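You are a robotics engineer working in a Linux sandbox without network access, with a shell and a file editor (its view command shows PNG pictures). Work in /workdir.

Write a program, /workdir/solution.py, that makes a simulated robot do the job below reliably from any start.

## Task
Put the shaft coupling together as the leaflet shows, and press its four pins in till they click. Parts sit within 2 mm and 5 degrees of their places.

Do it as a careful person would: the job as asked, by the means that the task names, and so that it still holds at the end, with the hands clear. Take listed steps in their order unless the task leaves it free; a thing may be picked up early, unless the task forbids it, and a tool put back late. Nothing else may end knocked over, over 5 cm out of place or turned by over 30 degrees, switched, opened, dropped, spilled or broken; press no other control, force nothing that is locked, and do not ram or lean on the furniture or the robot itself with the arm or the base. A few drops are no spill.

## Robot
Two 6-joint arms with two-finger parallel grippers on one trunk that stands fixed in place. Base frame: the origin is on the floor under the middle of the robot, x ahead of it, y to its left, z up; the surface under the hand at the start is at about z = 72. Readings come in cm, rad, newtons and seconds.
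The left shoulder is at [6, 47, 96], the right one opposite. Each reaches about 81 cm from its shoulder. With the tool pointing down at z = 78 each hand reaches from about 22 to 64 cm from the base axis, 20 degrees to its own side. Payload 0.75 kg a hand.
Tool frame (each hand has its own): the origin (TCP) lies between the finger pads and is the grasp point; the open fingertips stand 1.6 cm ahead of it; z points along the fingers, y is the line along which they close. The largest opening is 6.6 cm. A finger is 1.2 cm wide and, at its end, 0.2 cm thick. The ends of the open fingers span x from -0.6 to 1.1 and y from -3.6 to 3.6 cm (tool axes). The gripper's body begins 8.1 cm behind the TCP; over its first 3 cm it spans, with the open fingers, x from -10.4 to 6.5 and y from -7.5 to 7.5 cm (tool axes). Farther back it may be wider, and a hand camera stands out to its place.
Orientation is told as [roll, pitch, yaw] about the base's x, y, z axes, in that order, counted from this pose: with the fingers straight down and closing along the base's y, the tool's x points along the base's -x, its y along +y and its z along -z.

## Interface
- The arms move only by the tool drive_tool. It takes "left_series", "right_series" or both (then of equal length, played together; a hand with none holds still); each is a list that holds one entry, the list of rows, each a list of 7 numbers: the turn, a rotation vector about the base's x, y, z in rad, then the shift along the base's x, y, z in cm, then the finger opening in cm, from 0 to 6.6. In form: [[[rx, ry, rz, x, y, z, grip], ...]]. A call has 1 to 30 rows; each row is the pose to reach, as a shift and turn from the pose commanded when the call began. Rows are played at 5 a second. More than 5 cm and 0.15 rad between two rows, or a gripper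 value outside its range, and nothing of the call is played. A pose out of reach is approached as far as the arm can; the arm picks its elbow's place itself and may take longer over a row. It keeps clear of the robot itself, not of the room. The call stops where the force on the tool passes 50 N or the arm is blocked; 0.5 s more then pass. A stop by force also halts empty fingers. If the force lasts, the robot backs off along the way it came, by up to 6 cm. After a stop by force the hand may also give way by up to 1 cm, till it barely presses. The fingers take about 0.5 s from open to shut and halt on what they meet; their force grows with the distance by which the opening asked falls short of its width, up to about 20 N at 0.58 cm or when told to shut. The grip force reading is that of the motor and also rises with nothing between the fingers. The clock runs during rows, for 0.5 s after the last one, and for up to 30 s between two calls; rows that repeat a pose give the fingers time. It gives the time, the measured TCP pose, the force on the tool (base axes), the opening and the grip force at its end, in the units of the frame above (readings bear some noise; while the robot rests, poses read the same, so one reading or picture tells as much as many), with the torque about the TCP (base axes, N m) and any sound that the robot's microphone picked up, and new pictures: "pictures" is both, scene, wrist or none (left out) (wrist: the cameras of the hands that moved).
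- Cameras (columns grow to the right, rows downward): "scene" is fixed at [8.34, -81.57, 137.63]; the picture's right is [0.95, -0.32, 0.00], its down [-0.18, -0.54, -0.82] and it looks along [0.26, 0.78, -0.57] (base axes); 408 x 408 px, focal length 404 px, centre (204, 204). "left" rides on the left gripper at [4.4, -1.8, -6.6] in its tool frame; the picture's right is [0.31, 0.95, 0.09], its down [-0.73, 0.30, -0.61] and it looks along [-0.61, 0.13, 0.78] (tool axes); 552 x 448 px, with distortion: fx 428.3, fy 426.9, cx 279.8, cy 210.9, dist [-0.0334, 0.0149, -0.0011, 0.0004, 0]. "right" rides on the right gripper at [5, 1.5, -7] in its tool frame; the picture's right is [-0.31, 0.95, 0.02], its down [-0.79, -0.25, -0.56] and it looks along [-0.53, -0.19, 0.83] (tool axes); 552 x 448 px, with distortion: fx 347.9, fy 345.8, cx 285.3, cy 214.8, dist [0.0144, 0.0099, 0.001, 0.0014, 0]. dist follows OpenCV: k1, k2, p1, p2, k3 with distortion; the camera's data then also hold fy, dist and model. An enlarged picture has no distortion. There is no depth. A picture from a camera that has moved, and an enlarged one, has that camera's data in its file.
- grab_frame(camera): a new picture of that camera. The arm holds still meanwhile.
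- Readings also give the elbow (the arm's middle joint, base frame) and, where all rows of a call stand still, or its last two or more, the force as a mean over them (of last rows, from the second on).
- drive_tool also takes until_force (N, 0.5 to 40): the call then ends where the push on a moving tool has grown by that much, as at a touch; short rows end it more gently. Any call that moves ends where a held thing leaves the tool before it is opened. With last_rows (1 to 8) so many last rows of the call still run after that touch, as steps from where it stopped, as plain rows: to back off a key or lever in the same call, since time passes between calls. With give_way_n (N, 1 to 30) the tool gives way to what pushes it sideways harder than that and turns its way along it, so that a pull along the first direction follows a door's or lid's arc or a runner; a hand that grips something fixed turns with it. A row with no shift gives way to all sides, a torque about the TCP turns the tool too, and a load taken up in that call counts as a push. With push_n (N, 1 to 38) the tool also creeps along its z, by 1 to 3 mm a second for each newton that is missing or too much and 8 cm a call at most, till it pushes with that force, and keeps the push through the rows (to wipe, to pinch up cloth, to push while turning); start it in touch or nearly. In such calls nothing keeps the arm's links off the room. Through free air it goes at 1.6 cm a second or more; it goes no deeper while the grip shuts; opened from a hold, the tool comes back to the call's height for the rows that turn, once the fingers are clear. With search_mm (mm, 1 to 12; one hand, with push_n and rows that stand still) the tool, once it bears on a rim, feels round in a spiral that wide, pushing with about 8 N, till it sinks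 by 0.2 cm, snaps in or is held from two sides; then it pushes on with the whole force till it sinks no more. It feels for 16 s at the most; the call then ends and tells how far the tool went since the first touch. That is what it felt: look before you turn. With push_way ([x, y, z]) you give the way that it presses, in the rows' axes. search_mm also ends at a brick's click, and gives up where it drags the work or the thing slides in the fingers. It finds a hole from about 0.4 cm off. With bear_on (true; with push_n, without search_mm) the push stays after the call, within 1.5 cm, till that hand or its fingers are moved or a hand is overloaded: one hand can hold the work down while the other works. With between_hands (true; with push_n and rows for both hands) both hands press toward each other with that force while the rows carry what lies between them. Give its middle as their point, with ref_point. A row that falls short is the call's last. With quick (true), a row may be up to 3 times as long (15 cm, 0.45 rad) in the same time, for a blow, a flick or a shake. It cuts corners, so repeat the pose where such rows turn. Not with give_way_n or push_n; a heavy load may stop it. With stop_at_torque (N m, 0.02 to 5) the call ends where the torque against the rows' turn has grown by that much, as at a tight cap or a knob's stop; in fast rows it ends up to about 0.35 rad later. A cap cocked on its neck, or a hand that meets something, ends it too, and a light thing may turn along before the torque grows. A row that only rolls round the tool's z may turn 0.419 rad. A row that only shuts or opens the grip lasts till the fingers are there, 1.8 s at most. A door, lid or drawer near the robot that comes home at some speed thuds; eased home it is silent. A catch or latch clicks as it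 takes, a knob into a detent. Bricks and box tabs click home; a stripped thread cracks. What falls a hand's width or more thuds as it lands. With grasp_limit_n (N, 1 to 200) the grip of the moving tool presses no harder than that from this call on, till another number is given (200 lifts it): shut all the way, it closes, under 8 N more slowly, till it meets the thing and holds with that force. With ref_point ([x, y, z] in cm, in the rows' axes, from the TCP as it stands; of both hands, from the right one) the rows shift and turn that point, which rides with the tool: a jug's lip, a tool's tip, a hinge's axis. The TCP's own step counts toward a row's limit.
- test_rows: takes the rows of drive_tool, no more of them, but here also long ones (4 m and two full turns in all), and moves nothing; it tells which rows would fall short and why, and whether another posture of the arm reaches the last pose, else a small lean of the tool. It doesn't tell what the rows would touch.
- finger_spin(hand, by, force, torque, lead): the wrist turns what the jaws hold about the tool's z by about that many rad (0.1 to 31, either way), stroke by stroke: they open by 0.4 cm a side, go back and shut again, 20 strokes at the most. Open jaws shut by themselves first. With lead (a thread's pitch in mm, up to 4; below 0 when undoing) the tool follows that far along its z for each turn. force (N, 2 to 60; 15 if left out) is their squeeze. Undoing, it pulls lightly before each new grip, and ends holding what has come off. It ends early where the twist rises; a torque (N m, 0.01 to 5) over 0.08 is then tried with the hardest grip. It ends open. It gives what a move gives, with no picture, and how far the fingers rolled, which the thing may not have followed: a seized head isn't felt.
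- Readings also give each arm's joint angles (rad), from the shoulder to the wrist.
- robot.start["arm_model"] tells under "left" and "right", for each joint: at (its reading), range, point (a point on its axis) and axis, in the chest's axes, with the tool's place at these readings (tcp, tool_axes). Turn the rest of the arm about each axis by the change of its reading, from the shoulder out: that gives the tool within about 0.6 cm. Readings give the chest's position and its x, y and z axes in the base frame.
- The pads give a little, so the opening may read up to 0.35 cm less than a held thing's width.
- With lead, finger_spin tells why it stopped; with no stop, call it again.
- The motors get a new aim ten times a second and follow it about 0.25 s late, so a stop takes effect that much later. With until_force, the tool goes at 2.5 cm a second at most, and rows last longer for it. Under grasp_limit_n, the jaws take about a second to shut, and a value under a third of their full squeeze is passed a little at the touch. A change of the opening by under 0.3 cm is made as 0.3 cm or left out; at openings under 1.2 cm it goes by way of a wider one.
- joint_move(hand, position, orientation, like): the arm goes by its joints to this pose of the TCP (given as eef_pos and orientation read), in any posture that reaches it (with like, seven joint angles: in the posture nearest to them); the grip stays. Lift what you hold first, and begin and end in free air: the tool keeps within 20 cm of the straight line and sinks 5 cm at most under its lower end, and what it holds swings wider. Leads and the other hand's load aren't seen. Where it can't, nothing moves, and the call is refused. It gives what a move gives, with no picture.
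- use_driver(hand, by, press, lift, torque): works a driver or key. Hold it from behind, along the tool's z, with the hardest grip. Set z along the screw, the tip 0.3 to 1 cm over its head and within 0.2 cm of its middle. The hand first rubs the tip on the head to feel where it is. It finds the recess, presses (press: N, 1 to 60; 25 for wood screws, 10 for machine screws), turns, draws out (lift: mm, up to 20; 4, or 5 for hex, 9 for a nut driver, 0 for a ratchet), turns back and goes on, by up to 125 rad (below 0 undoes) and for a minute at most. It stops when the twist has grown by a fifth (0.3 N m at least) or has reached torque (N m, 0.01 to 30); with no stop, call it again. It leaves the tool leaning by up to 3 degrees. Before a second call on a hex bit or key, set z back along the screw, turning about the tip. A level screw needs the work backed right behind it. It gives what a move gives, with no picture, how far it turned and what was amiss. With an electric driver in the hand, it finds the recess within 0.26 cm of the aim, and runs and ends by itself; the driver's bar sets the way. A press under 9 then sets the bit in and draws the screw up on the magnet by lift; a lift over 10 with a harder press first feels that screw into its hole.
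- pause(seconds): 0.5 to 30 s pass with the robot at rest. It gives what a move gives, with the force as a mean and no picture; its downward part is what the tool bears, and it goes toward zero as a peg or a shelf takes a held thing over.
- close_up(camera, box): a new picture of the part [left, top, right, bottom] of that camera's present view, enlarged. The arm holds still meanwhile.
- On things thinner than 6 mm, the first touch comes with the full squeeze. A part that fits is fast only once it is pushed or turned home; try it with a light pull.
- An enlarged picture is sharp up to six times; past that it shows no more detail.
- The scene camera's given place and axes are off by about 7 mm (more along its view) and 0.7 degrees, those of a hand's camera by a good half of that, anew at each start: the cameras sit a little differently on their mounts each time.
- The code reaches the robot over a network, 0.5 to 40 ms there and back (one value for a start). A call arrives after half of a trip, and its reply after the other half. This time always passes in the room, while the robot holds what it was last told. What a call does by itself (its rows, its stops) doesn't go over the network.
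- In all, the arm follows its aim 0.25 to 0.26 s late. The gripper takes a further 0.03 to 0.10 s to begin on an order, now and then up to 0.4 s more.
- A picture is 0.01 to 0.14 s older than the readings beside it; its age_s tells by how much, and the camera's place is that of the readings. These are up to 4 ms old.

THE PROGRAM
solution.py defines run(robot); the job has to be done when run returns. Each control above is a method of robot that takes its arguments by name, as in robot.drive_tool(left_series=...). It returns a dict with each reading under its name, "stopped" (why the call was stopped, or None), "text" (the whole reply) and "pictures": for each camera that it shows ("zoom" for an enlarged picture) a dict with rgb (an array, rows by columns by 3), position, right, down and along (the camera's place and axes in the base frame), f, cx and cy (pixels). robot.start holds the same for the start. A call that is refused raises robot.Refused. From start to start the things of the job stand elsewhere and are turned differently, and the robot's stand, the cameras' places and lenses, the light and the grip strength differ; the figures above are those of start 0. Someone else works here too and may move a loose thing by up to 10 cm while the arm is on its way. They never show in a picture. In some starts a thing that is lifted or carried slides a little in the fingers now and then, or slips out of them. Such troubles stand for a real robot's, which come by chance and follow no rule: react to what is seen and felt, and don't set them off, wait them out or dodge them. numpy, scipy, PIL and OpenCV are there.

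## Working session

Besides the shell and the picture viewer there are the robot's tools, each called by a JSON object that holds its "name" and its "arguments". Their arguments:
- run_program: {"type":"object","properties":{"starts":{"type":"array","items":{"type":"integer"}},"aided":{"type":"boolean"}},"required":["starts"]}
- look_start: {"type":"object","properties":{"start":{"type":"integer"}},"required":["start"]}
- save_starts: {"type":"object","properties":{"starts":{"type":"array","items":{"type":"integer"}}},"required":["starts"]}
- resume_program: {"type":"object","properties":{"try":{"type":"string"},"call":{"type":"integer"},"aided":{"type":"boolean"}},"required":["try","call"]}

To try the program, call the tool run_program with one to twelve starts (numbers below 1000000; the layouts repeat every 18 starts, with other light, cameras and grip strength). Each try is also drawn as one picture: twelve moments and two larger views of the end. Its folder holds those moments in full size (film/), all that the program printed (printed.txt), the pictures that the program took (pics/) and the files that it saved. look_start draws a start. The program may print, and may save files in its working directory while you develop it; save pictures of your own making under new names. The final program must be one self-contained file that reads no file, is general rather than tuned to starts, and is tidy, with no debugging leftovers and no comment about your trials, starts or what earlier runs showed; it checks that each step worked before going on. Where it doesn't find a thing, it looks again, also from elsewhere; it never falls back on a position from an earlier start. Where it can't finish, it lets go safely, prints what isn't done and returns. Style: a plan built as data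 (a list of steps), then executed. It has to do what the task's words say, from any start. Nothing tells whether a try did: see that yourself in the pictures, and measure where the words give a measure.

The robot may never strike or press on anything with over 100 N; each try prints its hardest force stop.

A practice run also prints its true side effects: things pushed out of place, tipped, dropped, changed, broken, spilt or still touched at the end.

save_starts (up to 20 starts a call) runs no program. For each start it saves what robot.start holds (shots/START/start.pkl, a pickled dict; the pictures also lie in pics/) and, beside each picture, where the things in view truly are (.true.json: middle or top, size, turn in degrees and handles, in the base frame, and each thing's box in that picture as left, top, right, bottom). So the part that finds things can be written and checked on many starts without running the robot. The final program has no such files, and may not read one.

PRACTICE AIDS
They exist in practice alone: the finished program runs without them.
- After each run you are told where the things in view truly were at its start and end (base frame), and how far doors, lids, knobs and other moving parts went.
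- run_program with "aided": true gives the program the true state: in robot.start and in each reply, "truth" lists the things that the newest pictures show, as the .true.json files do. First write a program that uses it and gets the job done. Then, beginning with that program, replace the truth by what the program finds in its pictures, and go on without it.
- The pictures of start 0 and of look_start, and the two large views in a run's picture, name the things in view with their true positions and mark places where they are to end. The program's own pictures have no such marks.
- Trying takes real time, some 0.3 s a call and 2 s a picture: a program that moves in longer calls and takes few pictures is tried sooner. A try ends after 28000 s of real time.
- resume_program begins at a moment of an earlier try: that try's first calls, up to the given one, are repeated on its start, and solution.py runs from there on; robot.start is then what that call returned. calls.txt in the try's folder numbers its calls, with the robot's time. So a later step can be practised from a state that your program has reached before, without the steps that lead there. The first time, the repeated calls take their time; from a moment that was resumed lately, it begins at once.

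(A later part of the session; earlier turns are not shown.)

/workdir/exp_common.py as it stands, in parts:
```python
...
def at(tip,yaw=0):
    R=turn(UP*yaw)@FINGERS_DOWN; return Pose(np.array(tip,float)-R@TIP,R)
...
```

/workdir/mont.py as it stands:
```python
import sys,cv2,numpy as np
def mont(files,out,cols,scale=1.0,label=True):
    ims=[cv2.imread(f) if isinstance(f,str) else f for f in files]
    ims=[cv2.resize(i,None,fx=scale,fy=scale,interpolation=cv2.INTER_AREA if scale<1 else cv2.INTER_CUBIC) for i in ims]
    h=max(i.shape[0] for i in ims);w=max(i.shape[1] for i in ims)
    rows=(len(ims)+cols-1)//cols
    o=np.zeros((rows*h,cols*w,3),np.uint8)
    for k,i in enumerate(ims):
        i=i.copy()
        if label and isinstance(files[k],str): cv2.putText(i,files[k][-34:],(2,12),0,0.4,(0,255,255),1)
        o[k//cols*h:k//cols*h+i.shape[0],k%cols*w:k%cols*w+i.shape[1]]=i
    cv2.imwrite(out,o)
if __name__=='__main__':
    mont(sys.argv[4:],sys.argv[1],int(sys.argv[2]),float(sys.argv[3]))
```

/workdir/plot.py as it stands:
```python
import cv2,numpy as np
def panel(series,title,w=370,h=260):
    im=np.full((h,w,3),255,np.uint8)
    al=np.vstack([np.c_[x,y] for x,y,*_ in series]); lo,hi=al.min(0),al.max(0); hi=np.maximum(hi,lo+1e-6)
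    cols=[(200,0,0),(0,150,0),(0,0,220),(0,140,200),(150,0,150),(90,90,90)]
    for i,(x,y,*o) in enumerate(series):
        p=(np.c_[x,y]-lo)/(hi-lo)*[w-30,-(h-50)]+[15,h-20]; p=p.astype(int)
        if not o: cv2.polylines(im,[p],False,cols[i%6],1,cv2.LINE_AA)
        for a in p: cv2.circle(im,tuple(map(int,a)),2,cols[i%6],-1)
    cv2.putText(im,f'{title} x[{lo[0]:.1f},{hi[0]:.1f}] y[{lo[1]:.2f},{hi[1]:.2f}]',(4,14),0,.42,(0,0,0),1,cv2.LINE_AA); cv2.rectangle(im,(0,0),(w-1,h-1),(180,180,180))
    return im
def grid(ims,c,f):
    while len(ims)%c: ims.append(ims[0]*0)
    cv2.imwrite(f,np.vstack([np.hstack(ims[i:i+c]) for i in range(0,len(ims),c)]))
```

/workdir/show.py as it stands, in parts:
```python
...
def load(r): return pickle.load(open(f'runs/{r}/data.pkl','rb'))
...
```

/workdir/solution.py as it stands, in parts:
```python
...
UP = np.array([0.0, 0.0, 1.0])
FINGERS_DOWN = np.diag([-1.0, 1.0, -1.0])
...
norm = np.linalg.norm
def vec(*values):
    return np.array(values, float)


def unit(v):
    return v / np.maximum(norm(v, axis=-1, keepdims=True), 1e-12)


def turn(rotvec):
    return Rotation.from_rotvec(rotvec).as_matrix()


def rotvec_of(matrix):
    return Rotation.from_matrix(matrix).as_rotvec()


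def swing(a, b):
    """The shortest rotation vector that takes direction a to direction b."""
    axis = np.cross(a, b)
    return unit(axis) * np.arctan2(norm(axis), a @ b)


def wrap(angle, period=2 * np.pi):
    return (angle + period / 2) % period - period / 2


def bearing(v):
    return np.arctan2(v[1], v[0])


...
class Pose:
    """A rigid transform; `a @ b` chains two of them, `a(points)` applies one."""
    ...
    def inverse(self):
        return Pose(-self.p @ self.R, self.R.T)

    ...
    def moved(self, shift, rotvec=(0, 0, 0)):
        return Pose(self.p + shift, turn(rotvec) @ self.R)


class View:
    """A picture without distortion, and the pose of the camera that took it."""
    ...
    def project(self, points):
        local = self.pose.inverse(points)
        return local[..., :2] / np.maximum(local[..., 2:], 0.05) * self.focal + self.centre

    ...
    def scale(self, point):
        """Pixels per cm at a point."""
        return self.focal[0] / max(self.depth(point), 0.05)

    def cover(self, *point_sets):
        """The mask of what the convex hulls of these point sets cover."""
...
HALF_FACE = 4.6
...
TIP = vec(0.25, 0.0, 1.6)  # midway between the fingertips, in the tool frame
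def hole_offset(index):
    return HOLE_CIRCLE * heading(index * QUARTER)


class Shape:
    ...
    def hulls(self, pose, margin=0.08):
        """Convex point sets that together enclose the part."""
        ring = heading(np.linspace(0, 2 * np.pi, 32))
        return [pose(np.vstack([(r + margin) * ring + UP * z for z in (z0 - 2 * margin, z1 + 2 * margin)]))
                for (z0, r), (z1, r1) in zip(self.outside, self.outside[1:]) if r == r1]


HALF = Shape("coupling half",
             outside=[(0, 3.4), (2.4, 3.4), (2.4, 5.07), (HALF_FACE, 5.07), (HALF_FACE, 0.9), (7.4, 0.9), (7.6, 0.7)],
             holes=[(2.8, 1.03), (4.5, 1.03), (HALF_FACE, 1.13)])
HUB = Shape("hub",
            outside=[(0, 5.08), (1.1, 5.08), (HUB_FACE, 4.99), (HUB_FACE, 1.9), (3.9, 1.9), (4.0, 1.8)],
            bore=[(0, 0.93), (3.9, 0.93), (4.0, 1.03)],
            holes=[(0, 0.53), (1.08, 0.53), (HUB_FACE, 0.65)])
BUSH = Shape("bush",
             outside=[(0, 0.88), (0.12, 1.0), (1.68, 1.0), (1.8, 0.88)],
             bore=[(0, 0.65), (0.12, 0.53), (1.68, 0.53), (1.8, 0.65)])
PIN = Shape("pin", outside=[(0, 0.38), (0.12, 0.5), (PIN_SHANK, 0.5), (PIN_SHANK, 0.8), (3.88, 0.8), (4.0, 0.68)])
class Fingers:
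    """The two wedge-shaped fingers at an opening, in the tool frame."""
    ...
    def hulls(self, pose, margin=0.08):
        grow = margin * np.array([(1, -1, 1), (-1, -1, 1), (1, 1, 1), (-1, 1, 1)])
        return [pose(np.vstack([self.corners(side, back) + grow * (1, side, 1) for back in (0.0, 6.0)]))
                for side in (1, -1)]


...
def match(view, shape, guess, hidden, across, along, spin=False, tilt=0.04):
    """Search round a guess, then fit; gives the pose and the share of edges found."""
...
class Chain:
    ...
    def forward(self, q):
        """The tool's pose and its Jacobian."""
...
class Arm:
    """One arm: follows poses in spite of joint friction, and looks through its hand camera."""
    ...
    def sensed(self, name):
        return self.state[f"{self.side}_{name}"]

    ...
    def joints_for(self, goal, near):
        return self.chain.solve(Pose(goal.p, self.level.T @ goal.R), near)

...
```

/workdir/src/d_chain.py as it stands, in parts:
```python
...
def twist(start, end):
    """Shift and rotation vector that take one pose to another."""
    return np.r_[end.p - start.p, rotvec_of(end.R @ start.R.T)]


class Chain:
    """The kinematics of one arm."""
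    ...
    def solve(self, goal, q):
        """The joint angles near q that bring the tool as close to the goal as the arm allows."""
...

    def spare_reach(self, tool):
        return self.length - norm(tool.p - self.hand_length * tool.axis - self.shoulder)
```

View /workdir/runs/011_start0/film.png

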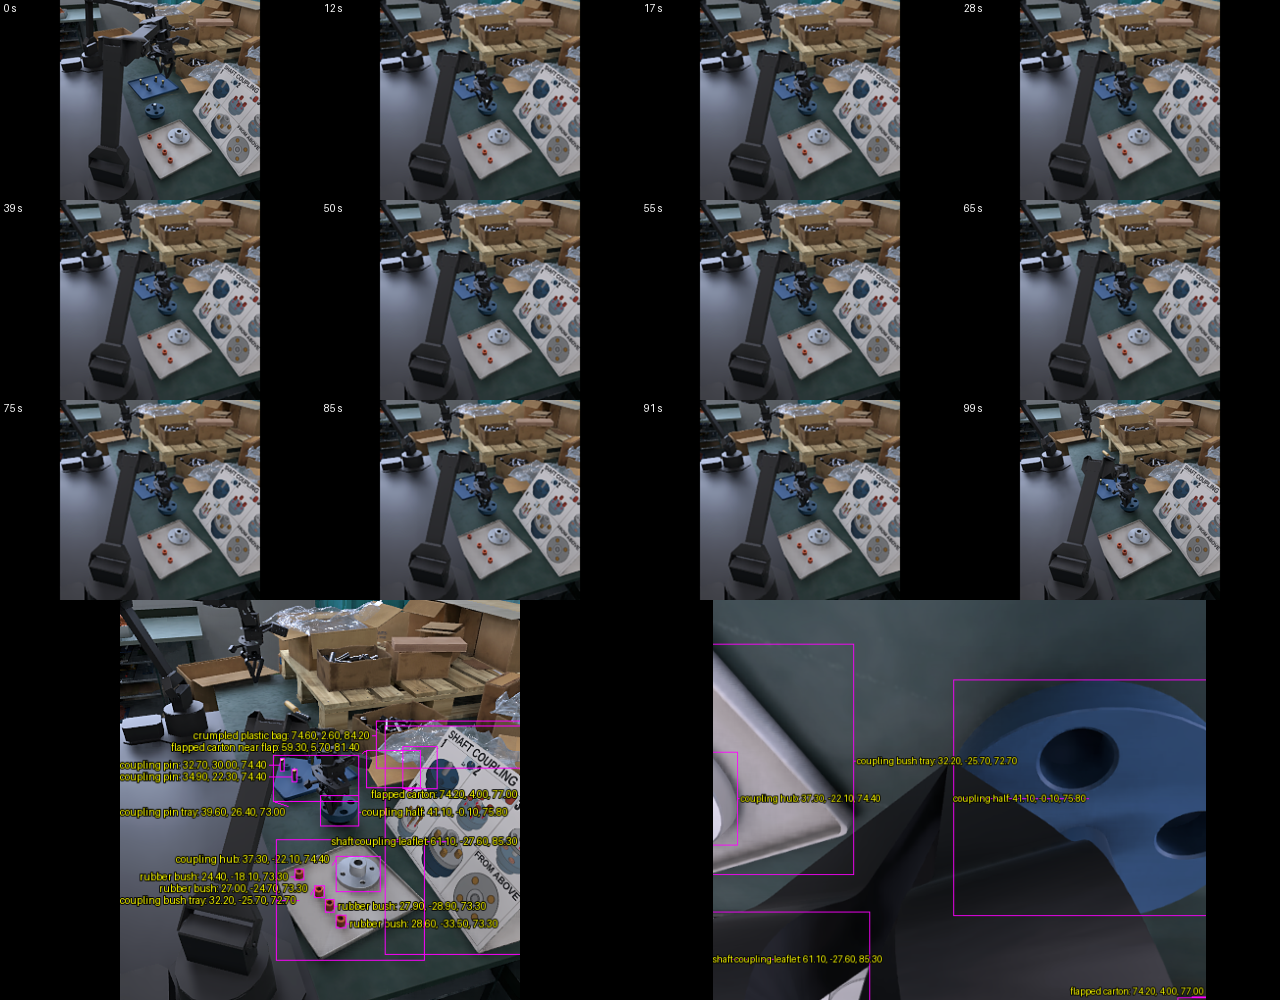

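```bash
cd /workdir; cat > exp.py <<'EOF'
def run(robot):
    st=dict(robot.start); L,R=Arm(robot,'left',st),Arm(robot,'right',st)
    log=[]
    def jm(A,c):
        P=A.chain.forward(c)[0]; q0=A.joints
        r=robot.joint_move(hand=A.side,position=P.p.tolist(),orientation=Rotation.from_matrix(P.R@FINGERS_DOWN).as_euler('xyz').tolist(),like=np.insert(c,2,0).tolist()); st.update(r); A.command=c
        log.append((A.side,c,q0,A.joints,A.chain.forward(c)[1],st['time'],r['stopped'],A.sensed('force'),A.sensed('torque')))
    rng=np.random.default_rng(0)
    for A,s in ((L,1),(R,-1)):
        for i in range(14):
            r,a=rng.uniform(28,58),rng.uniform(.75,1.05)
            g=at([6+r*np.cos(a),s*(47-r*np.sin(a)),rng.uniform(83,88)],rng.uniform(-.5,.5))
            if i==0: jm(A,A.joints_for(at([28,s*25,95]),A.joints))
            jm(A,A.joints_for(g,A.joints))
            for k in range(3): jm(A,A.command+rng.normal(size=6)*vec(.012,.025,.02,.01,.01,.012))
        jm(A,A.joints_for(at([28,s*40,100]),A.joints))
    pickle.dump(log,open('log.pkl','wb'))
EOF
sed -i 's/    for A,s in ((L,1),(R,-1)):/    jm(R,R.joints_for(at([28,-40,100]),R.joints))\n    for A,s in ((L,1),(R,-1)):/' exp.py
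cat src/[a-e]_*.py exp_common.py exp.py | grep -v '#DEBUG' > solution.py
```

```text
(no output)
```

{"name": "run_program", "arguments": {"starts": [1,8,12], "aided": true}}

```text
start 1: the program ran to its end; ended at 112 s after 117 calls; force stops 0; side effects: none; picture: runs/012_start1/film.png
truly, at the start (base frame, cm): coupling half middle [45.5, 3.8, 76.8], turned 149.0 degrees; coupling hub middle [46.3, -18.5, 75.3], turned -132.0 degrees; rubber bush middle [33.2, -12.2, 74.2], turned -73.0 degrees; rubber bush middle [35.3, -16.8, 74.2], turned -8.0 degrees; rubber bush middle [35.6, -21.9, 74.2], turned -97.0 degrees; rubber bush middle [35.3, -25.7, 74.2], turned -62.0 degrees; coupling pin middle [36.5, 28.9, 75.3], turned 140.0 degrees; coupling pin middle [38.6, 20.2, 75.3], turned 86.0 degrees; coupling pin middle [42.5, 34.2, 75.3], turned -115.0 degrees; coupling pin middle [47.7, 22.6, 75.3], turned 110.0 degrees; coupling bush tray middle [40.0, -19.4, 73.6], turned -88.0 degrees; coupling pin tray middle [41.0, 28.0, 73.9], turned -74.0 degrees; flapped carton near flap middle [61.5, 12.3, 83.0], turned to 180.6 degrees (shut 0.0, open 186.0); shaft coupling leaflet middle [66.0, -21.5, 86.2], turned -85.0 degrees; steel sleeve middle [67.3, 34.0, 79.6], turned 82.0 degrees; rusty steel sleeve middle [70.4, 35.2, 82.2], turned -123.0 degrees
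truly, at the end (base frame, cm): coupling half middle [45.5, 3.8, 76.8], turned 149.0 degrees; coupling hub middle [46.3, -18.5, 75.3], turned -132.0 degrees; rubber bush middle [33.2, -12.2, 74.2], turned -73.0 degrees; rubber bush middle [35.3, -16.8, 74.2], turned -8.0 degrees; rubber bush middle [35.6, -21.9, 74.2], turned -97.0 degrees; rubber bush middle [35.3, -25.7, 74.2], turned -62.0 degrees; coupling pin middle [36.5, 28.9, 75.3], turned 140.0 degrees; coupling pin middle [38.6, 20.2, 75.3], turned 86.0 degrees; coupling pin middle [42.5, 34.2, 75.3], turned -115.0 degrees; coupling pin middle [47.7, 22.6, 75.3], turned 110.0 degrees; coupling pin tray middle [41.0, 28.0, 73.9], turned -74.0 degrees; coupling bush tray middle [40.0, -19.4, 73.6], turned -88.0 degrees; steel sleeve middle [65.1, 41.1, 78.0], turned -98.0 degrees; steel sleeve middle [65.7, 47.7, 79.9], turned 82.0 degrees; steel sleeve middle [67.3, 45.5, 80.5], turned 29.0 degrees
truly, parts that move: flapped carton near flap turns from 0 (shut) to 186 (open) degrees: 180.6 at the start, 180.6 to 180.6 on the way, 180.6 at the end; flapped carton right flap turns from 0 (shut) to 178 (open) degrees: 178 at the start, 178 to 178 on the way, 178 at the end; flapped carton left flap turns from 0 (shut) to 130 (open) degrees: 130 at the start, 130 to 130 on the way, 130 at the end

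start 8: the program ran to its end; ended at 112 s after 117 calls; force stops 0; side effects: none; picture: runs/012_start8/film.png
truly, at the start (base frame, cm): coupling half middle [42.1, -4.8, 75.9], turned -19.0 degrees; coupling hub middle [36.6, -24.9, 74.5], turned 24.0 degrees; rubber bush middle [26.2, -18.4, 73.4], turned -156.0 degrees; rubber bush middle [25.1, -22.1, 73.4], turned 48.0 degrees; coupling pin middle [30.9, 22.6, 74.5], turned -112.0 degrees; coupling pin middle [32.0, 13.6, 74.5], turned 110.0 degrees; coupling pin middle [37.6, 23.3, 74.5], turned -170.0 degrees; coupling pin middle [40.5, 16.7, 74.5], turned -85.0 degrees; coupling pin tray middle [35.9, 18.6, 73.1], turned -83.0 degrees; coupling bush tray middle [30.4, -26.5, 72.8], turned -93.0 degrees; flapped carton near flap middle [59.0, -3.7, 82.4], turned to 178.3 degrees (shut 0.0, open 186.0); shaft coupling leaflet middle [60.2, -36.6, 85.4], turned -97.0 degrees; flapped carton right flap middle [72.2, -17.3, 83.4], turned to 168.1 degrees (shut 0.0, open 178.0); steel sleeve middle [66.0, 22.1, 78.7], turned 70.0 degrees; rusty steel sleeve middle [69.2, 22.5, 81.4], turned -135.0 degrees; steel sleeve middle [67.1, 25.0, 78.8], turned 16.0 degrees
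truly, at the end (base frame, cm): coupling half middle [42.1, -4.8, 75.9], turned -19.0 degrees; coupling hub middle [36.6, -24.9, 74.5], turned 24.0 degrees; coupling pin middle [30.9, 22.6, 74.5], turned -112.0 degrees; coupling pin middle [32.0, 13.6, 74.5], turned 110.0 degrees; coupling pin middle [37.6, 23.3, 74.5], turned -170.0 degrees; coupling pin middle [40.5, 16.7, 74.5], turned -85.0 degrees; coupling bush tray middle [30.4, -26.5, 72.8], turned -93.0 degrees; coupling pin tray middle [35.9, 18.6, 73.1], turned -83.0 degrees; shaft coupling leaflet middle [60.2, -36.6, 85.4], turned -97.0 degrees; steel sleeve middle [66.4, 62.2, 92.7], turned -79.0 degrees; steel sleeve middle [67.5, 61.1, 94.6], turned 61.0 degrees
truly, parts that move: flapped carton near flap turns from 0 (shut) to 186 (open) degrees: 178.3 at the start, 178.3 to 178.3 on the way, 178.3 at the end; flapped carton right flap turns from 0 (shut) to 178 (open) degrees: 168.1 at the start, 168.1 to 168.1 on the way, 168.1 at the end; flapped carton left flap turns from 0 (shut) to 130 (open) degrees: 114.4 at the start, 114.4 to 114.4 on the way, 114.4 at the end

start 12: the program ran to its end; ended at 108 s after 117 calls; force stops 0; side effects: none; picture: runs/012_start12/film.png
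truly, at the start (base frame, cm): coupling half middle [44.2, -1.1, 75.5], turned 70.0 degrees; coupling hub middle [30.3, -26.9, 74.0], turned 134.0 degrees; rubber bush middle [41.3, -37.6, 72.9], turned -171.0 degrees; rubber bush middle [42.3, -32.8, 72.9], turned -158.0 degrees; rubber bush middle [41.7, -26.7, 72.9], turned -44.0 degrees; rubber bush middle [42.0, -21.8, 72.9], turned -105.0 degrees; coupling pin middle [39.8, 15.6, 74.0], turned -36.0 degrees; coupling pin middle [40.4, 25.7, 74.0], turned -66.0 degrees; coupling pin middle [31.3, 14.7, 74.0], turned -102.0 degrees; coupling pin middle [30.6, 23.3, 74.0], turned -176.0 degrees; coupling pin tray middle [36.2, 21.0, 72.6], turned 93.0 degrees; flapped carton near flap middle [60.3, -2.5, 82.7], turned to 172.4 degrees (shut 0.0, open 186.0); coupling bush tray middle [36.4, -27.9, 72.3], turned 88.0 degrees; shaft coupling leaflet middle [61.0, -35.8, 84.9], turned -91.0 degrees; steel sleeve middle [65.6, 20.8, 78.3], turned 93.0 degrees; steel sleeve middle [65.5, 23.9, 78.3], turned 40.0 degrees
truly, at the end (base frame, cm): coupling half middle [44.2, -1.1, 75.5], turned 70.0 degrees; coupling hub middle [30.3, -26.9, 74.0], turned 134.0 degrees; rubber bush middle [41.3, -37.6, 72.9], turned -171.0 degrees; rubber bush middle [42.3, -32.8, 72.9], turned -158.0 degrees; rubber bush middle [41.7, -26.7, 72.9], turned -44.0 degrees; rubber bush middle [42.0, -21.8, 72.9], turned -105.0 degrees; coupling pin middle [39.8, 15.6, 74.0], turned -36.0 degrees; coupling pin middle [40.4, 25.7, 74.0], turned -66.0 degrees; coupling pin middle [31.3, 14.7, 74.0], turned -102.0 degrees; coupling pin middle [30.6, 23.3, 74.0], turned -176.0 degrees; coupling bush tray middle [36.4, -27.9, 72.3],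 turned 88.0 degrees; coupling pin tray middle [36.2, 21.0, 72.6], turned 93.0 degrees; shaft coupling leaflet middle [61.0, -35.8, 84.9], turned -91.0 degrees; steel sleeve middle [61.3, 33.9, 78.6], turned 93.0 degrees; steel sleeve middle [63.3, 32.0, 79.2], turned 40.0 degrees
truly, parts that move: flapped carton near flap turns from 0 (shut) to 186 (open) degrees: 172.4 at the start, 172.4 to 172.4 on the way, 172.4 at the end; flapped carton right flap turns from 0 (shut) to 178 (open) degrees: 156.8 at the start, 156.8 to 156.8 on the way, 156.8 at the end; flapped carton left flap turns from 0 (shut) to 130 (open) degrees: 116.9 at the start, 116.9 to 116.9 on the way, 116.9 at the end
```

```bash
cd /workdir; cat > t10.py <<'EOF'
import pickle,numpy as np,glob
from plot import *
np.set_printoptions(precision=1,suppress=True,linewidth=200)
S=[[] for j in range(6)]
for f in sorted(glob.glob('runs/012_*/log.pkl')):
  log=pickle.load(open(f,'rb'))
  for side in ('left','right'):
    d=[l for l in log if l[0]==side and not l[6]]
    c,q0,q,J=(np.array([l[k] for l in d]) for k in (1,2,3,4)); g=-J[:,2,:]/50
    print(f,side)
    out=[]
    for j in range(6):
        dq=(q-q0)[:,j]; m=np.abs(dq)>.004; s=np.sign(dq)[m]; y=(c-q)[m,j]*1e3
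        X=np.c_[np.ones(m.sum()),s] if j not in (1,2) else np.c_[np.ones(m.sum()),s,g[m,j]-(1 if j==1 else .55),s*(g[m,j]-(1 if j==1 else .55))]
        th=np.linalg.solve(X.T@X+1e-2*np.eye(X.shape[1]),X.T@y); out.append(f'{th} {np.std(y-X@th):.1f}')
        S[j].append(((np.clip(dq*1e3,-40,40)),(c-q)[:,j]*1e3,1) if j!=1 else (g[m,j]*50,y,1))
    print('  ',' | '.join(out))
grid([panel(S[j],f'j{j}') for j in range(6)],3,'v/a.png')
EOF
python3 t10.py
```

```text
runs/012_start1/log.pkl left
   [-0.1  5.7] 1.8 | [-21.5  13.8 -23.6  10.3] 2.1 | [ -9.2   7.4 -18.5 -10.1] 3.6 | [1.  1.6] 2.3 | [0.2 2. ] 3.4 | [0.6 5. ] 4.0
runs/012_start1/log.pkl right
   [0.  4.9] 1.5 | [-21.7  13.9 -26.6  12.6] 1.6 | [ -8.8   8.6 -14.9  -0.8] 3.1 | [0.2 1. ] 2.5 | [-0.2  1. ] 3.4 | [0.7 5.7] 4.0
runs/012_start12/log.pkl left
   [-0.8  5.3] 1.7 | [-21.4  14.1 -22.9  14.1] 2.2 | [ -9.8   6.9  -8.1 -21.5] 2.8 | [1.  1.9] 2.1 | [-0.3  1.6] 3.4 | [-0.2  3.8] 3.6
runs/012_start12/log.pkl right
   [0.2 5.7] 1.7 | [-21.7  14.2 -25.   14.2] 2.1 | [ -8.8   9.1 -24.   16.2] 3.4 | [-0.6  2.2] 2.7 | [-0.1  0.9] 3.6 | [0.1 5.8] 3.5
runs/012_start8/log.pkl left
   [0.1 4.8] 1.8 | [-21.1  13.4 -23.   10.9] 1.9 | [-8.2  6.5 -8.9 -4.5] 3.5 | [-0.4  1.4] 2.5 | [-0.4  0.7] 2.7 | [0.7 4.5] 4.4
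runs/012_start8/log.pkl right
   [-0.2  5. ] 1.8 | [-21.7  14.6 -26.3  12.3] 1.9 | [-8.1  8.5 -4.9  0.3] 5.0 | [-0.5  1.3] 2.8 | [-0.4  0.7] 3.5 | [-1.   4.5] 3.9
```

View /workdir/v/a.png

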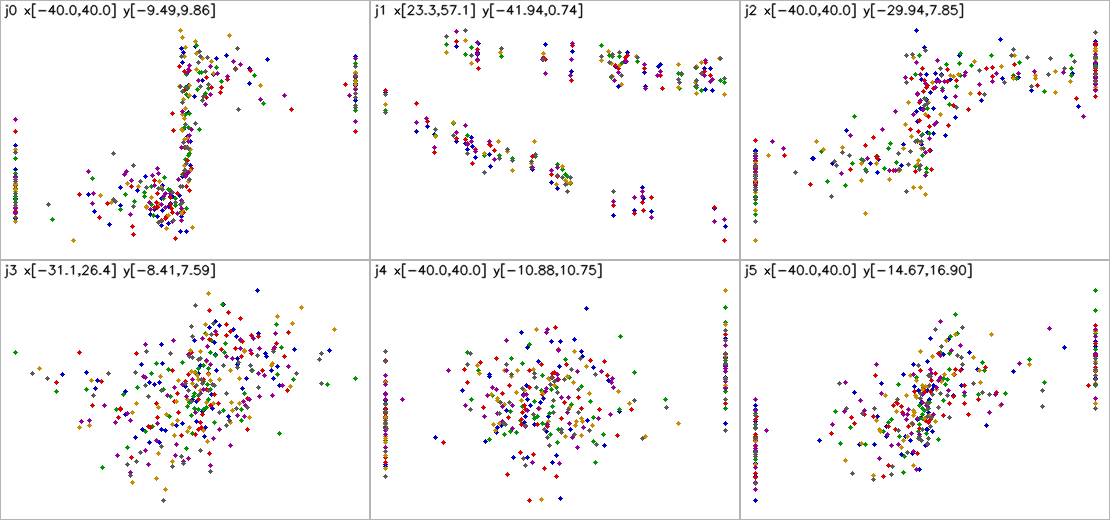

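```bash
cd /workdir; grep -v settle runs/006_start0/printed.txt | tail -20 | sed 's/  */ /g' | cut -c1-200
```

```text
see coupling half 0.83 [31.82 -2.7 72.36] [ -0.11 -0.19 -10.67] level [-4.18 -3.59 0.02] tip [31.86 -2.7 78. ]
 126.5 tip [31.66 -3. 78.04] F [0.2, 2.0, -10.4] w 1.75 20.2 lag [ -3.53 -14.92 -45.45 1.97 19.65 4.19] None []
[{'name': 'coupling half', 'centre': [31.8, -3.2, 75.8], 'size': [10.2, 10.2, 7.6], 'yaw': -50.0, 'tilt': 0, 'foot_top_z': [72.0, 79.7]}]
 127.6 tip [31.52 -3.27 78.08] F [-1.0, -1.3, -14.4] w 1.75 20.4 lag [ -3.43 -25.38 -49.81 3.12 19.99 1.73] None []
[{'name': 'coupling half', 'centre': [31.7, -3.5, 75.9], 'size': [10.2, 10.2, 7.6], 'yaw': -50.0, 'tilt': 1, 'foot_top_z': [71.9, 79.8]}]
 128.8 tip [31.38 -3.53 78.11] F [-1.0, -3.1, -18.0] w 1.75 20.1 lag [ -3.43 -36.36 -54.03 4.22 20.44 2.34] None []
[{'name': 'coupling half', 'centre': [31.5, -3.8, 75.9], 'size': [10.2, 10.2, 7.6], 'yaw': -51.0, 'tilt': 2, 'foot_top_z': [71.9, 80.0]}]
 129.9 tip [31.31 -3.65 78.34] F [0.1, -0.5, -20.1] w 1.75 20.7 lag [ -2.65 -46.13 -52.79 3.13 17.46 4.23] None []
[{'name': 'coupling half', 'centre': [31.5, -3.9, 76.1], 'size': [10.2, 10.2, 7.6], 'yaw': -51.0, 'tilt': 3, 'foot_top_z': [72.0, 80.3]}]
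 131.0 tip [31.27 -3.7 78.54] F [1.2, 0.9, -21.3] w 1.75 20.2 lag [ -3.74 -56.62 -51.05 5.54 17.33 0.86] None []
[{'name': 'coupling half', 'centre': [31.4, -4.0, 76.3], 'size': [10.2, 10.2, 7.6], 'yaw': -51.0, 'tilt': 3, 'foot_top_z': [72.2, 80.5]}]
 132.1 tip [31.11 -3.91 78.58] F [2.6, 3.0, -23.9] w 1.75 19.6 lag [ -3.59 -65.95 -57.98 3.59 20.98 0.3 ] None []
[{'name': 'coupling half', 'centre': [31.3, -4.3, 76.4], 'size': [10.2, 10.2, 7.6], 'yaw': -51.0, 'tilt': 4, 'foot_top_z': [72.1, 80.6]}]
 133.3 tip [31.1 -4. 78.84] F [3.4, 5.3, -24.0] w 1.75 20.2 lag [ -2.54 -74.37 -58.53 3.07 21.21 2.41] None []
[{'name': 'coupling half', 'centre': [31.3, -4.3, 76.6], 'size': [10.2, 10.2, 7.6], 'yaw': -51.0, 'tilt': 4, 'foot_top_z': [72.3, 81.0]}]
 134.4 tip [31.06 -4. 79.13] F [3.5, 6.2, -26.0] w 1.75 20.1 lag [ -3.59 -83.02 -56.97 4.31 20.88 1.57] None []
[{'name': 'coupling half', 'centre': [31.3, -4.4, 76.9], 'size': [10.2, 10.2, 7.6], 'yaw': -51.0, 'tilt': 5, 'foot_top_z': [72.6, 81.3]}]
see coupling half 0.81 [30.8 -4.41 73.51] [ -4.47 1.81 -11.3 ] level [-4.18 -3.59 0.02] tip [31.06 -4. 79.13]
 136.7 tip [38.46 -2.94 82.49] F [-7.0, -7.8, -17.0] w 1.75 20.1 lag [ -4.44 -7.34 -69.22 3.59 24.83 -5.4 ] None []
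 139.6 tip [38.87 -2.44 78. ] F [-0.9, -0.3, 2.4] w 1.77 20.1 lag [ -4.12 17.11 -45.22 3.37 12.5 -3.7 ] None []
```

```bash
cd /workdir; cat > src/e_arm.py <<'EOF'


NO_FORCE = np.zeros(3)
NO_LOAD = 0.0
WIDE_OPEN = 6.6


def hand_at(tip, yaw=0.0, pitch=0.0):
    """The tool pose with its fingertips at a point; it faces along `yaw`, and `pitch` points the fingers that way."""
    R = turn(UP * yaw) @ turn(vec(0, -pitch, 0)) @ FINGERS_DOWN
    return Pose(tip - R @ TIP, R)


class Arm:
    """One arm: follows poses and forces in spite of its soft, sticky joints, and looks through its hand camera."""
    STIFFNESS = vec(4300, 26500, 22700, 1040, 3700, 1040)  # N cm per rad
    FRICTION = vec(0.0053, 0.0031, 0.0078, 0.0015, 0.0012, 0.0049)  # rad of lag without load
    GEAR_LOSS = vec(0, 0.5, 0, 0, 0, 0)  # share of a joint's load that adds to its friction

    def __init__(self, robot, side, state):
        self.robot, self.side, self.state = robot, side, state
        self.chain = Chain(state["arm_model"][side], vec(*state["chest position"]))
        self.command = self.joints
        self.opening = min(self.width, WIDE_OPEN)
        self.level = np.eye(3)
        self.lens = View(state["pictures"][side], self.reading.inverse)
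        self.trim = np.zeros(6)
        self.force = NO_FORCE

    def sensed(self, name):
        return self.state[f"{self.side}_{name}"]

    @property
    def width(self):
        return self.sensed("gripper_width")

    @property
    def reading(self):
        return Pose(vec(*self.sensed("eef_pos")),
                    Rotation.from_euler("xyz", self.sensed("orientation")).as_matrix() @ FINGERS_DOWN)

    @property
    def joints(self):
        return self.chain.solve(self.reading, vec(*self.sensed("joint angles"))[self.chain.used])

    @property
    def tool(self):
        """The tool's pose, freed of the tilt error that the camera has found in the readings."""
        reading = self.reading
        return Pose(reading.p, self.level @ reading.R)

    def as_read(self, goal):
        return Pose(goal.p, self.level.T @ goal.R)

    def spare_reach(self, goal):
        return self.chain.spare_reach(self.as_read(goal))

    def joints_for(self, goal, near):
        return self.chain.solve(self.chain.within_reach(self.as_read(goal)), near)

    def aim(self, q, step, force=NO_FORCE):
        """The command that brings the joints to q, coming by `step`, while the fingertips exert a force."""
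        tool, jacobian = self.chain.forward(q)
        sag = vec(0, 0.003 + 4.9e-4 * jacobian[2, 1], 3.2e-4 * jacobian[2, 2], 0, 0, 0)
        load = sag + jacobian.T @ np.r_[force, np.cross(tool.R @ TIP, force)] / self.STIFFNESS
        return q + self.trim + load + (self.FRICTION + self.GEAR_LOSS * np.abs(load)) * np.clip(step / 0.0015, -1, 1)

    def note(self, reply, command):
        self.state.update(reply)
        self.command = self.joints if reply["stopped"] else command

    def go(self, goal):
        """Move through free air."""
        start = self.joints
        q = self.joints_for(goal, start)
        command = np.clip(self.aim(q, q - start), *self.chain.limits.T)
        pose = self.chain.forward(command)[0]
        like = np.zeros(len(self.chain.used))
        like[self.chain.used] = command
        self.note(self.robot.joint_move(
            hand=self.side, position=pose.p.tolist(), like=like.tolist(),
            orientation=Rotation.from_matrix(pose.R @ FINGERS_DOWN).as_euler("xyz").tolist()), command)
        self.force = NO_FORCE
        self.trim = 0.97 * self.trim + 0.25 * np.clip(q - self.joints, -0.02, 0.02)

    def play(self, commands, **options):
        """Command a list of joint angles, one row each."""
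        for first in range(0, len(commands), 30):
            batch = commands[first:first + 30]
            start = self.chain.forward(self.command)[0]
            moves = [twist(start, self.chain.forward(q)[0]) for q in batch]
            rows = [np.r_[move[3:], move[:3], self.opening].tolist() for move in moves]
            self.note(self.robot.drive_tool(**{f"{self.side}_series": [rows]}, **options), batch[-1])
            if self.state["stopped"]:
                break

    def slide(self, goal, force=NO_FORCE, pace=0.2, start=None):
        """Move in a straight line, `pace` cm a row, while the force at the fingertips goes over to a new one."""
        start, q = start or self.tool, self.joints
        move = twist(start, goal)
        count = int(np.ceil(max(norm(move[:3]) / pace, norm(move[3:]) / 0.03, norm(force - self.force) / 1.5, 2)))
        commands, origin = [], q
        for share in np.linspace(0, 1, count + 1)[1:]:
            q = self.joints_for(start.moved(share * move[:3], share * move[3:]), q)
            commands.append(self.aim(q, q - origin, self.force + share * (force - self.force)))
        self.force = force
        self.play(commands + commands[-1:])

    def grip(self, opening, squeeze=200):
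        self.opening = opening
        self.play([self.command] * 3, grasp_limit_n=squeeze)

    def view(self, point=None, radius=None):
        """A new picture: whole, or enlarged round a point."""
        if point is None:
            picture = self.robot.grab_frame(camera=self.side)["pictures"][self.side]
        else:
            local = self.tool.inverse(point)
            half = np.clip(radius * self.lens.scale(local) / self.lens.size[1], 1 / 12, 0.49) * self.lens.size
            middle = np.clip(self.lens.project(local), half, self.lens.size - half)
            box = np.round([*(middle - half), *(middle + half)]).astype(int).tolist()
            picture = self.robot.close_up(camera=self.side, box=box)["pictures"]["zoom"]
        view = View(picture)
        view.pose = self.tool @ self.lens.pose
        return view

    def finger_hulls(self):
        return Fingers(self.width).hulls(self.tool)
EOF
python3 - <<'EOF'
s=open('src/d_chain.py').read()
s=s[:s.index('    def spare_reach')]+'''    def span(self, tool):
        """From the shoulder to the wrist."""
        return tool.p - self.hand_length * tool.axis - self.shoulder

    def spare_reach(self, tool):
        return self.length - norm(self.span(tool))

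    def within_reach(self, tool):
        return tool.moved(unit(self.span(tool)) * min(self.spare_reach(tool) - 0.2, 0))
'''
open('src/d_chain.py','w').write(s)
EOF
cat > exp_common.py <<'EOF'

import pickle,time
np.set_printoptions(precision=2,suppress=True,linewidth=250)
NAMES={HALF:'coupling half',HUB:'coupling hub',BUSH:'rubber bush',PIN:'coupling pin'}
def truth(st,sh): return [Pose(vec(*t['centre'][:2],t['foot_top_z'][0]),turn(UP*np.radians(t['yaw']+45))) for t in st['truth'] if t['name']==NAMES[sh]]
def tr(st,sh,near=None): return [(t['centre'],t['tilt'],t['yaw']) for t in st['truth'] if t['name']==NAMES[sh] and (near is None or norm(vec(*t['centre'][:2])-near[:2])<3)]
def at(tip,yaw=0,pitch=0): return hand_at(np.array(tip,float),yaw,pitch)
def calib(arm):
    v=arm.view(); p,sc=match(v,Fingers(arm.width),arm.tool,v.cover(),1.3,1.3,tilt=.006)
    arm.lens.pose=p.inverse@v.pose; print('calib',(arm.tool.inverse@p).p,sc)
def see(arm,sh,guess,across=.6,level=True,extra=()):
    v=arm.view(guess(sh.middle),sh.extent*1.15+across); p,sc=match(v,sh,guess,v.cover(*arm.finger_hulls(),*extra),across,across,spin=True)
    if level and sc>.5:
        rel=arm.tool.inverse@p; arm.level=turn(swing(p.axis,UP))@arm.level; p=arm.tool@rel
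    print('see',sh.name,round(sc,2),p.p,np.degrees(rotvec_of(p.R)),'level',np.degrees(rotvec_of(arm.level)),'tip',arm.tool(TIP))
    return p
def rep(arm,tag=''):
    r=arm.state
    print(tag,r['time'],'tip',arm.tool(TIP),'F',arm.sensed('force'),'w',arm.width,arm.sensed('grip_force'),r['stopped'] or '',*[l for l in r['text'].split('\n') if not l.startswith(('left_','right_','chest','time','left joints','right joints'))])
def held(arm,sh,guess):
    v=arm.view(guess(sh.middle),sh.extent*1.15+.8); p,sc=match(v,sh,guess,v.cover(*arm.finger_hulls()),.4,.3,tilt=.04)
    rel=arm.tool.inverse@p
    print('held',round(sc,2),rel.p,rel.axis); return rel
def settle(arm,goal,point=TIP,within=.06,tries=6):
    errs=[]
    for i in range(tries):
        arm.go(goal); e=arm.tool(point)-goal(point); errs.append(np.round(e*10,1))
        if norm(e[:2])<within and abs(e[2])<.15: break
    print('  settle',*errs)
EOF
cat > exp.py <<'EOF'
def run(robot):
    st=dict(robot.start); L,R=Arm(robot,'left',st),Arm(robot,'right',st)
    half=truth(st,HALF)[0]; bushes=truth(st,BUSH)
    L.go(at([28,38,100]))
    R.go(at(bushes[1].p+UP*8)); calib(R)
    ks=sorted(range(4),key=lambda k:abs(wrap(bearing(half.R@hole_offset(k)))))
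    for k,b in enumerate(bushes):
        R.grip(3.6)
        R.go(at(b.p+UP*10))
        R.go(at(b.p+UP*5)); b=see(R,BUSH,b,1.5)
        settle(R,at(b.p+UP*2.6)); b=see(R,BUSH,b)
        settle(R,at(b.p+UP*1.1)); b=see(R,BUSH,b)
        R.grip(0,[4,2,3,1][k]); rep(R,'grip'); print(tr(st,BUSH,b.p))
        R.play([R.command]*4); rep(R,'grip');
        rel=held(R,BUSH,b)
        R.go(R.tool.moved(UP*11)); rel=held(R,BUSH,R.tool@rel); rep(R,'up')
        h=ks[k]; yaw=wrap(bearing(half.R@hole_offset(h))-.8,np.pi)+.8
        def over(z):
            Rr=turn(UP*yaw)@FINGERS_DOWN; Rr=turn(np.clip(swing(Rr@rel.axis,UP),-.05,.05))@Rr
            return Pose(half(hole_offset(h)+UP*(HALF_FACE+z))-Rr@rel.p,Rr)
        R.go(over(6)); half=see(R,HALF,half,1.5,extra=BUSH.hulls(R.tool@rel))
        R.go(over(2)); half=see(R,HALF,half,.6,extra=BUSH.hulls(R.tool@rel)); rel=held(R,BUSH,R.tool@rel)
        R.go(over(.6)); half=see(R,HALF,half,.4,extra=BUSH.hulls(R.tool@rel))
        settle(R,over(.2),rel.p)
        for z0,z,f in ((.2,-.3,0),(-.3,-.8,0),(-.8,-.8,3)):
            R.slide(over(z),-UP*f,.12,start=over(z0)); rep(R,'down')
            print('   bush in half',half.inverse((R.tool@rel).p)-hole_offset(h),tr(st,BUSH,R.tool.p))
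        held(R,BUSH,R.tool@rel)
        R.slide(R.tool)
        R.grip(2.8); rep(R,'open');print(tr(st,BUSH,R.tool.p)); R.go(R.tool.moved(UP*2)); see(R,HALF,half,level=False); R.go(R.tool.moved(UP*6))
EOF
cat src/[a-e]_*.py exp_common.py exp.py > solution.py
```

```text
(no output)
```

{"name": "run_program", "arguments": {"starts": [0], "aided": true}}

```text
start 0: the program ran to its end; ended at 116 s after 139 calls; force stops 0; side effects: none; picture: runs/013_start0/film.png
truly, at the start (base frame, cm): coupling half middle [32.0, -2.9, 75.8], turned -50.0 degrees; coupling hub middle [37.3, -22.1, 74.4], turned -140.0 degrees; rubber bush middle [24.4, -18.1, 73.3], turned 38.0 degrees; rubber bush middle [27.0, -24.7, 73.3], turned -86.0 degrees; rubber bush middle [27.9, -28.9, 73.3], turned 54.0 degrees; rubber bush middle [28.6, -33.5, 73.3], turned 22.0 degrees; coupling pin middle [32.7, 30.0, 74.4], turned 12.0 degrees; coupling pin middle [34.9, 22.3, 74.4], turned -179.0 degrees; coupling pin middle [43.2, 30.0, 74.4], turned 86.0 degrees; coupling pin middle [45.9, 23.9, 74.4], turned 94.0 degrees; coupling pin tray middle [39.6, 26.4, 73.0], turned -80.0 degrees; flapped carton near flap middle [59.3, 5.7, 81.4], turned to 186.0 degrees (shut 0.0, open 186.0); coupling bush tray middle [32.2, -25.7, 72.7], turned -78.0 degrees; shaft coupling leaflet middle [61.1, -27.6, 85.3], turned -92.0 degrees; steel sleeve middle [65.0, 37.4, 79.0], turned 101.0 degrees; steel sleeve middle [67.3, 35.8, 79.5], turned 48.0 degrees
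truly, at the end (base frame, cm): coupling half middle [32.2, -2.6, 75.8], turned -50.0 degrees; coupling hub middle [37.3, -22.1, 74.4], turned -140.0 degrees; rubber bush middle [35.7, -2.9, 77.1], turned 29.0 degrees; rubber bush middle [32.4, 0.9, 77.1], turned -10.0 degrees; rubber bush middle [31.9, -6.1, 77.2], turned 131.0 degrees; rubber bush middle [28.8, -2.2, 77.1], turned 10.0 degrees; coupling pin middle [32.7, 30.0, 74.4], turned 12.0 degrees; coupling pin middle [34.9, 22.3, 74.4], turned -179.0 degrees; coupling pin middle [43.2, 30.0, 74.4], turned 86.0 degrees; coupling pin middle [45.9, 23.9, 74.4], turned 94.0 degrees; coupling bush tray middle [32.2, -25.7, 72.7], turned -78.0 degrees; flapped carton near flap middle [59.3, 5.7, 81.4], turned to 186.0 degrees (shut 0.0, open 186.0); coupling pin tray middle [39.6, 26.4, 73.0], turned -80.0 degrees; shaft coupling leaflet middle [61.1, -27.6, 85.3], turned -92.0 degrees; steel sleeve middle [65.0, 37.4, 79.0], turned 101.0 degrees
truly, parts that move: flapped carton near flap turns from 0 (shut) to 186 (open) degrees: 186 at the start, 186 to 186 on the way, 186 at the end; flapped carton right flap turns from 0 (shut) to 178 (open) degrees: 165.4 at the start, 165.4 to 165.4 on the way, 165.4 at the end
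] w 1.75 2.7 
   bush in half [-0.03  0.05  4.35] [([31.7, -6.3, 77.3], 3, 132.0)]
down 81.1 tip [31.51 -6.13 77.57] F [-1.9, -3.1, 5.7] w 1.75 3.0 
   bush in half [0.09 0.33 4.3 ] [([31.9, -6.1, 77.3], 2, 132.0)]
down 82.2 tip [31.52 -6.2  77.41] F [1.2, 2.2, 5.0] w 1.75 2.3 
   bush in half [0.12 0.26 4.14] [([31.9, -6.1, 77.2], 3, 131.0)]
held 0.51 [-0.15  0.03  2.53] [ 0.06 -0.04 -1.  ]
open 84.6 tip [31.49 -6.31 77.44] F [-1.4, -1.4, -1.5] w 2.76 0.0 
[([31.9, -6.1, 77.2], 3, 131.0)]
see coupling half 0.64 [32.21 -2.44 72.28] [  0.04   0.04 -10.78] level [-3.76 -3.02  0.01] tip [31.55 -6.28 79.53]
see bush 0.82 [ 28.7  -33.34  72.58] [-0.    0.   62.41] level [-3.27 -0.06  0.09] tip [ 28.31 -33.56  77.36]
  settle [-1. -0. -0.] [ 0.1 -0.1 -0.4]
see bush 0.8 [ 28.71 -33.5   72.59] [-0.    0.   56.87] level [-2.89  0.02  0.09] tip [ 28.71 -33.34  75.14]
  settle [-0.8 -0.1 -0. ] [ 0.2  1.  -0. ] [-0.4 -1.  -0.5] [-0.1  0.2  0.1]
see bush 0.74 [ 28.75 -33.57  72.58] [-0.   -0.   61.65] level [-2.72  0.22  0.1 ] tip [ 28.7  -33.48  73.7 ]
grip 98.0 tip [ 28.87 -33.38  73.75] F [0.1, 0.2, -0.7] w 1.84 2.4 
[([28.8, -33.2, 73.3], 0, 23.0)]
grip 99.3 tip [ 28.87 -33.37  73.75] F [0.0, 0.3, -0.6] w 1.82 1.9 
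held 0.52 [0.18 0.02 2.8 ] [-0.   -0.02 -1.  ]
held 0.53 [0.16 0.01 2.82] [ 0.   -0.02 -1.  ]
up 100.6 tip [ 28.96 -33.34  84.81] F [-0.3, -0.4, -1.3] w 1.82 2.0 
see coupling half 0.71 [31.76 -2.76 72.21] [ 0.    0.   -9.58] level [-4.01 -4.06 -0.01] tip [28.58 -1.96 84.04]
see coupling half 0.76 [31.91 -2.73 72.31] [  0.     0.   -10.02] level [-3.96 -3.73  0.  ] tip [28.33 -2.23 80.06]
held 0.54 [0.15 0.01 2.82] [ 0.   -0.02 -1.  ]
see coupling half 0.75 [31.92 -2.74 72.31] [  0.     0.   -10.26] level [-3.97 -3.69  0.01] tip [28.33 -2.1  78.7 ]
  settle [ 0.4 -0.5 -0.2] [ 0.6 -0.8 -0.1] [ 0.1 -0.4 -0.1]
down 108.7 tip [28.43 -2.15 77.91] F [0.2, 0.6, 2.2] w 1.82 1.9 
   bush in half [ 0.06 -0.06  4.38] [([28.7, -2.3, 77.3], 1, 9.0)]
down 110.5 tip [28.47 -1.97 77.72] F [-3.5, -6.4, 4.9] w 1.79 1.7 
   bush in half [0.06 0.13 4.19] [([28.8, -2.2, 77.1], 1, 10.0)]
down 111.6 tip [28.49 -1.96 77.54] F [0.9, 1.1, 4.9] w 1.79 1.7 
   bush in half [0.08 0.15 4.01] [([28.8, -2.1, 77.1], 1, 9.0)]
held 0.53 [ 0.01 -0.05  2.78] [ 0.03 -0.01 -1.  ]
open 114.2 tip [28.38 -1.98 77.56] F [-1.6, -2.4, -0.4] w 2.81 0.0 
[([28.8, -2.2, 77.1], 1, 10.0)]
see coupling half 0.65 [31.9  -2.78 72.37] [ -0.16   0.06 -10.18] level [-3.97 -3.69  0.01] tip [28.41 -1.88 79.61]
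```

```bash
cd /workdir; head -84 runs/013_start0/printed.txt | grep -v '^see' | sed 's/  */ /g; s/None//'
```

```text
calib [ 0.04 -0.67 -0.19] 0.9773290125273678
 settle [ 0.3 -1.7 -0.5] [ 1.4 0.2 -0.2] [-0.1 -0.1 -0.7]
 settle [ 0. -0.2 0.5]
grip 12.6 tip [ 24.49 -17.98 73.78] F [-0.7, -2.6, 2.0] w 1.84 2.4 
[([24.4, -18.1, 73.3], 0, 37.0)]
grip 13.9 tip [ 24.49 -17.98 73.78] F [-1.3, -1.5, 2.7] w 1.84 2.9 
held 0.47 [0.33 0.03 2.77] [ 0.01 -0.03 -1. ]
held 0.49 [0.31 0.01 2.79] [ 0.01 -0.03 -1. ]
up 15.1 tip [ 24.55 -17.92 84.79] F [0.1, -0.7, -2.1] w 1.84 2.4 
held 0.49 [0.31 0.01 2.8 ] [ 0.01 -0.03 -1. ]
 settle [ 0.4 0.2 -0.6]
down 22.2 tip [35.29 -3.12 77.87] F [-1.5, -3.0, 2.5] w 1.77 3.0 
 bush in half [ 0.01 -0.06 4.35] [([35.4, -3.3, 77.3], 2, 29.0)]
down 23.9 tip [35.53 -2.81 77.69] F [-1.0, -2.3, 4.7] w 1.77 3.1 
 bush in half [0.19 0.31 4.17] [([35.6, -3.0, 77.2], 1, 29.0)]
down 25.1 tip [35.45 -2.97 77.52] F [1.0, 1.8, 5.0] w 1.75 3.1 
 bush in half [0.14 0.12 4. ] [([35.5, -3.1, 77.1], 1, 29.0)]
held 0.47 [ 0.2 -0. 2.72] [ 0.03 -0.04 -1. ]
open 27.6 tip [35.46 -2.95 77.54] F [0.6, 1.1, -0.1] w 2.76 0.1 
[([35.5, -3.2, 77.1], 1, 29.0)]
 settle [-0.1 -0.4 -0.4]
 settle [ 0.6 -0.6 0.1] [ 0.3 0.1 -0.5]
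grip 39.3 tip [ 27.03 -24.34 73.68] F [-1.0, -1.5, 0.7] w 1.84 2.2 
[([27.0, -24.4, 73.3], 1, -86.0)]
grip 40.7 tip [ 27.03 -24.34 73.68] F [-1.5, -1.0, 0.9] w 1.84 2.2 
held 0.48 [0.19 0.02 2.69] [ 0. -0.03 -1. ]
held 0.49 [0.17 0. 2.71] [ 0.01 -0.02 -1. ]
up 41.9 tip [ 27.12 -24.3 84.73] F [0.0, 0.0, -3.1] w 1.84 2.6 
held 0.53 [0.18 0. 2.71] [ 0.01 -0.02 -1. ]
 settle [-0.3 0.3 -0.3]
down 48.7 tip [32.15 1.03 77.86] F [0.4, 1.4, 2.8] w 1.84 2.9 
 bush in half [0.13 0.33 4.42] [([32.5, 0.8, 77.4], 3, -10.0)]
down 50.4 tip [32.03 0.86 77.6 ] F [0.7, 1.4, 5.8] w 1.84 2.4 
 bush in half [0.03 0.14 4.16] [([32.3, 0.7, 77.1], 2, -10.0)]
down 51.5 tip [32.01 0.79 77.42] F [0.8, 1.7, 6.7] w 1.84 2.1 
 bush in half [0.03 0.07 3.98] [([32.3, 0.6, 77.1], 2, -10.0)]
held 0.63 [-0.1 0.01 2.84] [ 0.08 -0.06 -1. ]
open 54.1 tip [32. 0.74 77.44] F [0.4, 0.1, -0.4] w 2.83 0.1 
[([32.3, 0.6, 77.1], 2, -10.0)]
 settle [-0.9 -0.2 -0.1] [-1.3 -0.3 -0.3] [-0. 0.5 -0.4]
 settle [-0.3 -0.3 -0.3]
grip 66.8 tip [ 27.81 -29.13 73.56] F [-0.7, 0.7, 2.6] w 1.77 3.7 
[([28.0, -29.0, 73.3], 0, 53.0)]
grip 68.1 tip [ 27.81 -29.14 73.56] F [-1.0, 0.6, 3.4] w 1.77 2.5 
held 0.48 [-0.05 0.04 2.61] [ 0.01 -0.04 -1. ]
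held 0.46 [-0.1 0.01 2.66] [ 0.02 -0.03 -1. ]
up 69.4 tip [ 27.92 -29.08 84.62] F [-0.9, -1.0, -2.5] w 1.77 2.9 
held 0.53 [-0.07 0.03 2.62] [ 0.02 -0.04 -1. ]
 settle [ 0.6 -0.1 -0.3] [ 0.6 -0.3 -0.4] [ 0.4 -0.6 -0.4] [ 0.1 -1. -0.5] [ 0.4 0.5 -0.5] [ 0.4 -0. 0.3]
down 79.4 tip [31.34 -6.37 77.62] F [0.0, -1.0, 2.2] w 1.75 2.7 
 bush in half [-0.03 0.05 4.35] [([31.7, -6.3, 77.3], 3, 132.0)]
down 81.1 tip [31.51 -6.13 77.57] F [-1.9, -3.1, 5.7] w 1.75 3.0 
 bush in half [0.09 0.33 4.3 ] [([31.9, -6.1, 77.3], 2, 132.0)]
down 82.2 tip [31.52 -6.2 77.41] F [1.2, 2.2, 5.0] w 1.75 2.3 
 bush in half [0.12 0.26 4.14] [([31.9, -6.1, 77.2], 3, 131.0)]
held 0.51 [-0.15 0.03 2.53] [ 0.06 -0.04 -1. ]
open 84.6 tip [31.49 -6.31 77.44] F [-1.4, -1.4, -1.5] w 2.76 0.0 
[([31.9, -6.1, 77.2], 3, 131.0)]
 settle [-1. -0. -0.] [ 0.1 -0.1 -0.4]
 settle [-0.8 -0.1 -0. ] [ 0.2 1. -0. ] [-0.4 -1. -0.5] [-0.1 0.2 0.1]
```

```bash
cd /workdir; python3 mont.py v/a.png 4 .5 $(ls runs/013_start0/pics/*zoom*.png | tail -12)
cat > exp.py <<'EOF'
def run(robot):
    st=dict(robot.start); print(st.keys())
    s0=pickle.load(open('/workdir/shots/0/start.pkl','rb')) if 'arm_model' not in st else st
EOF

```

```text
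(no output)
```

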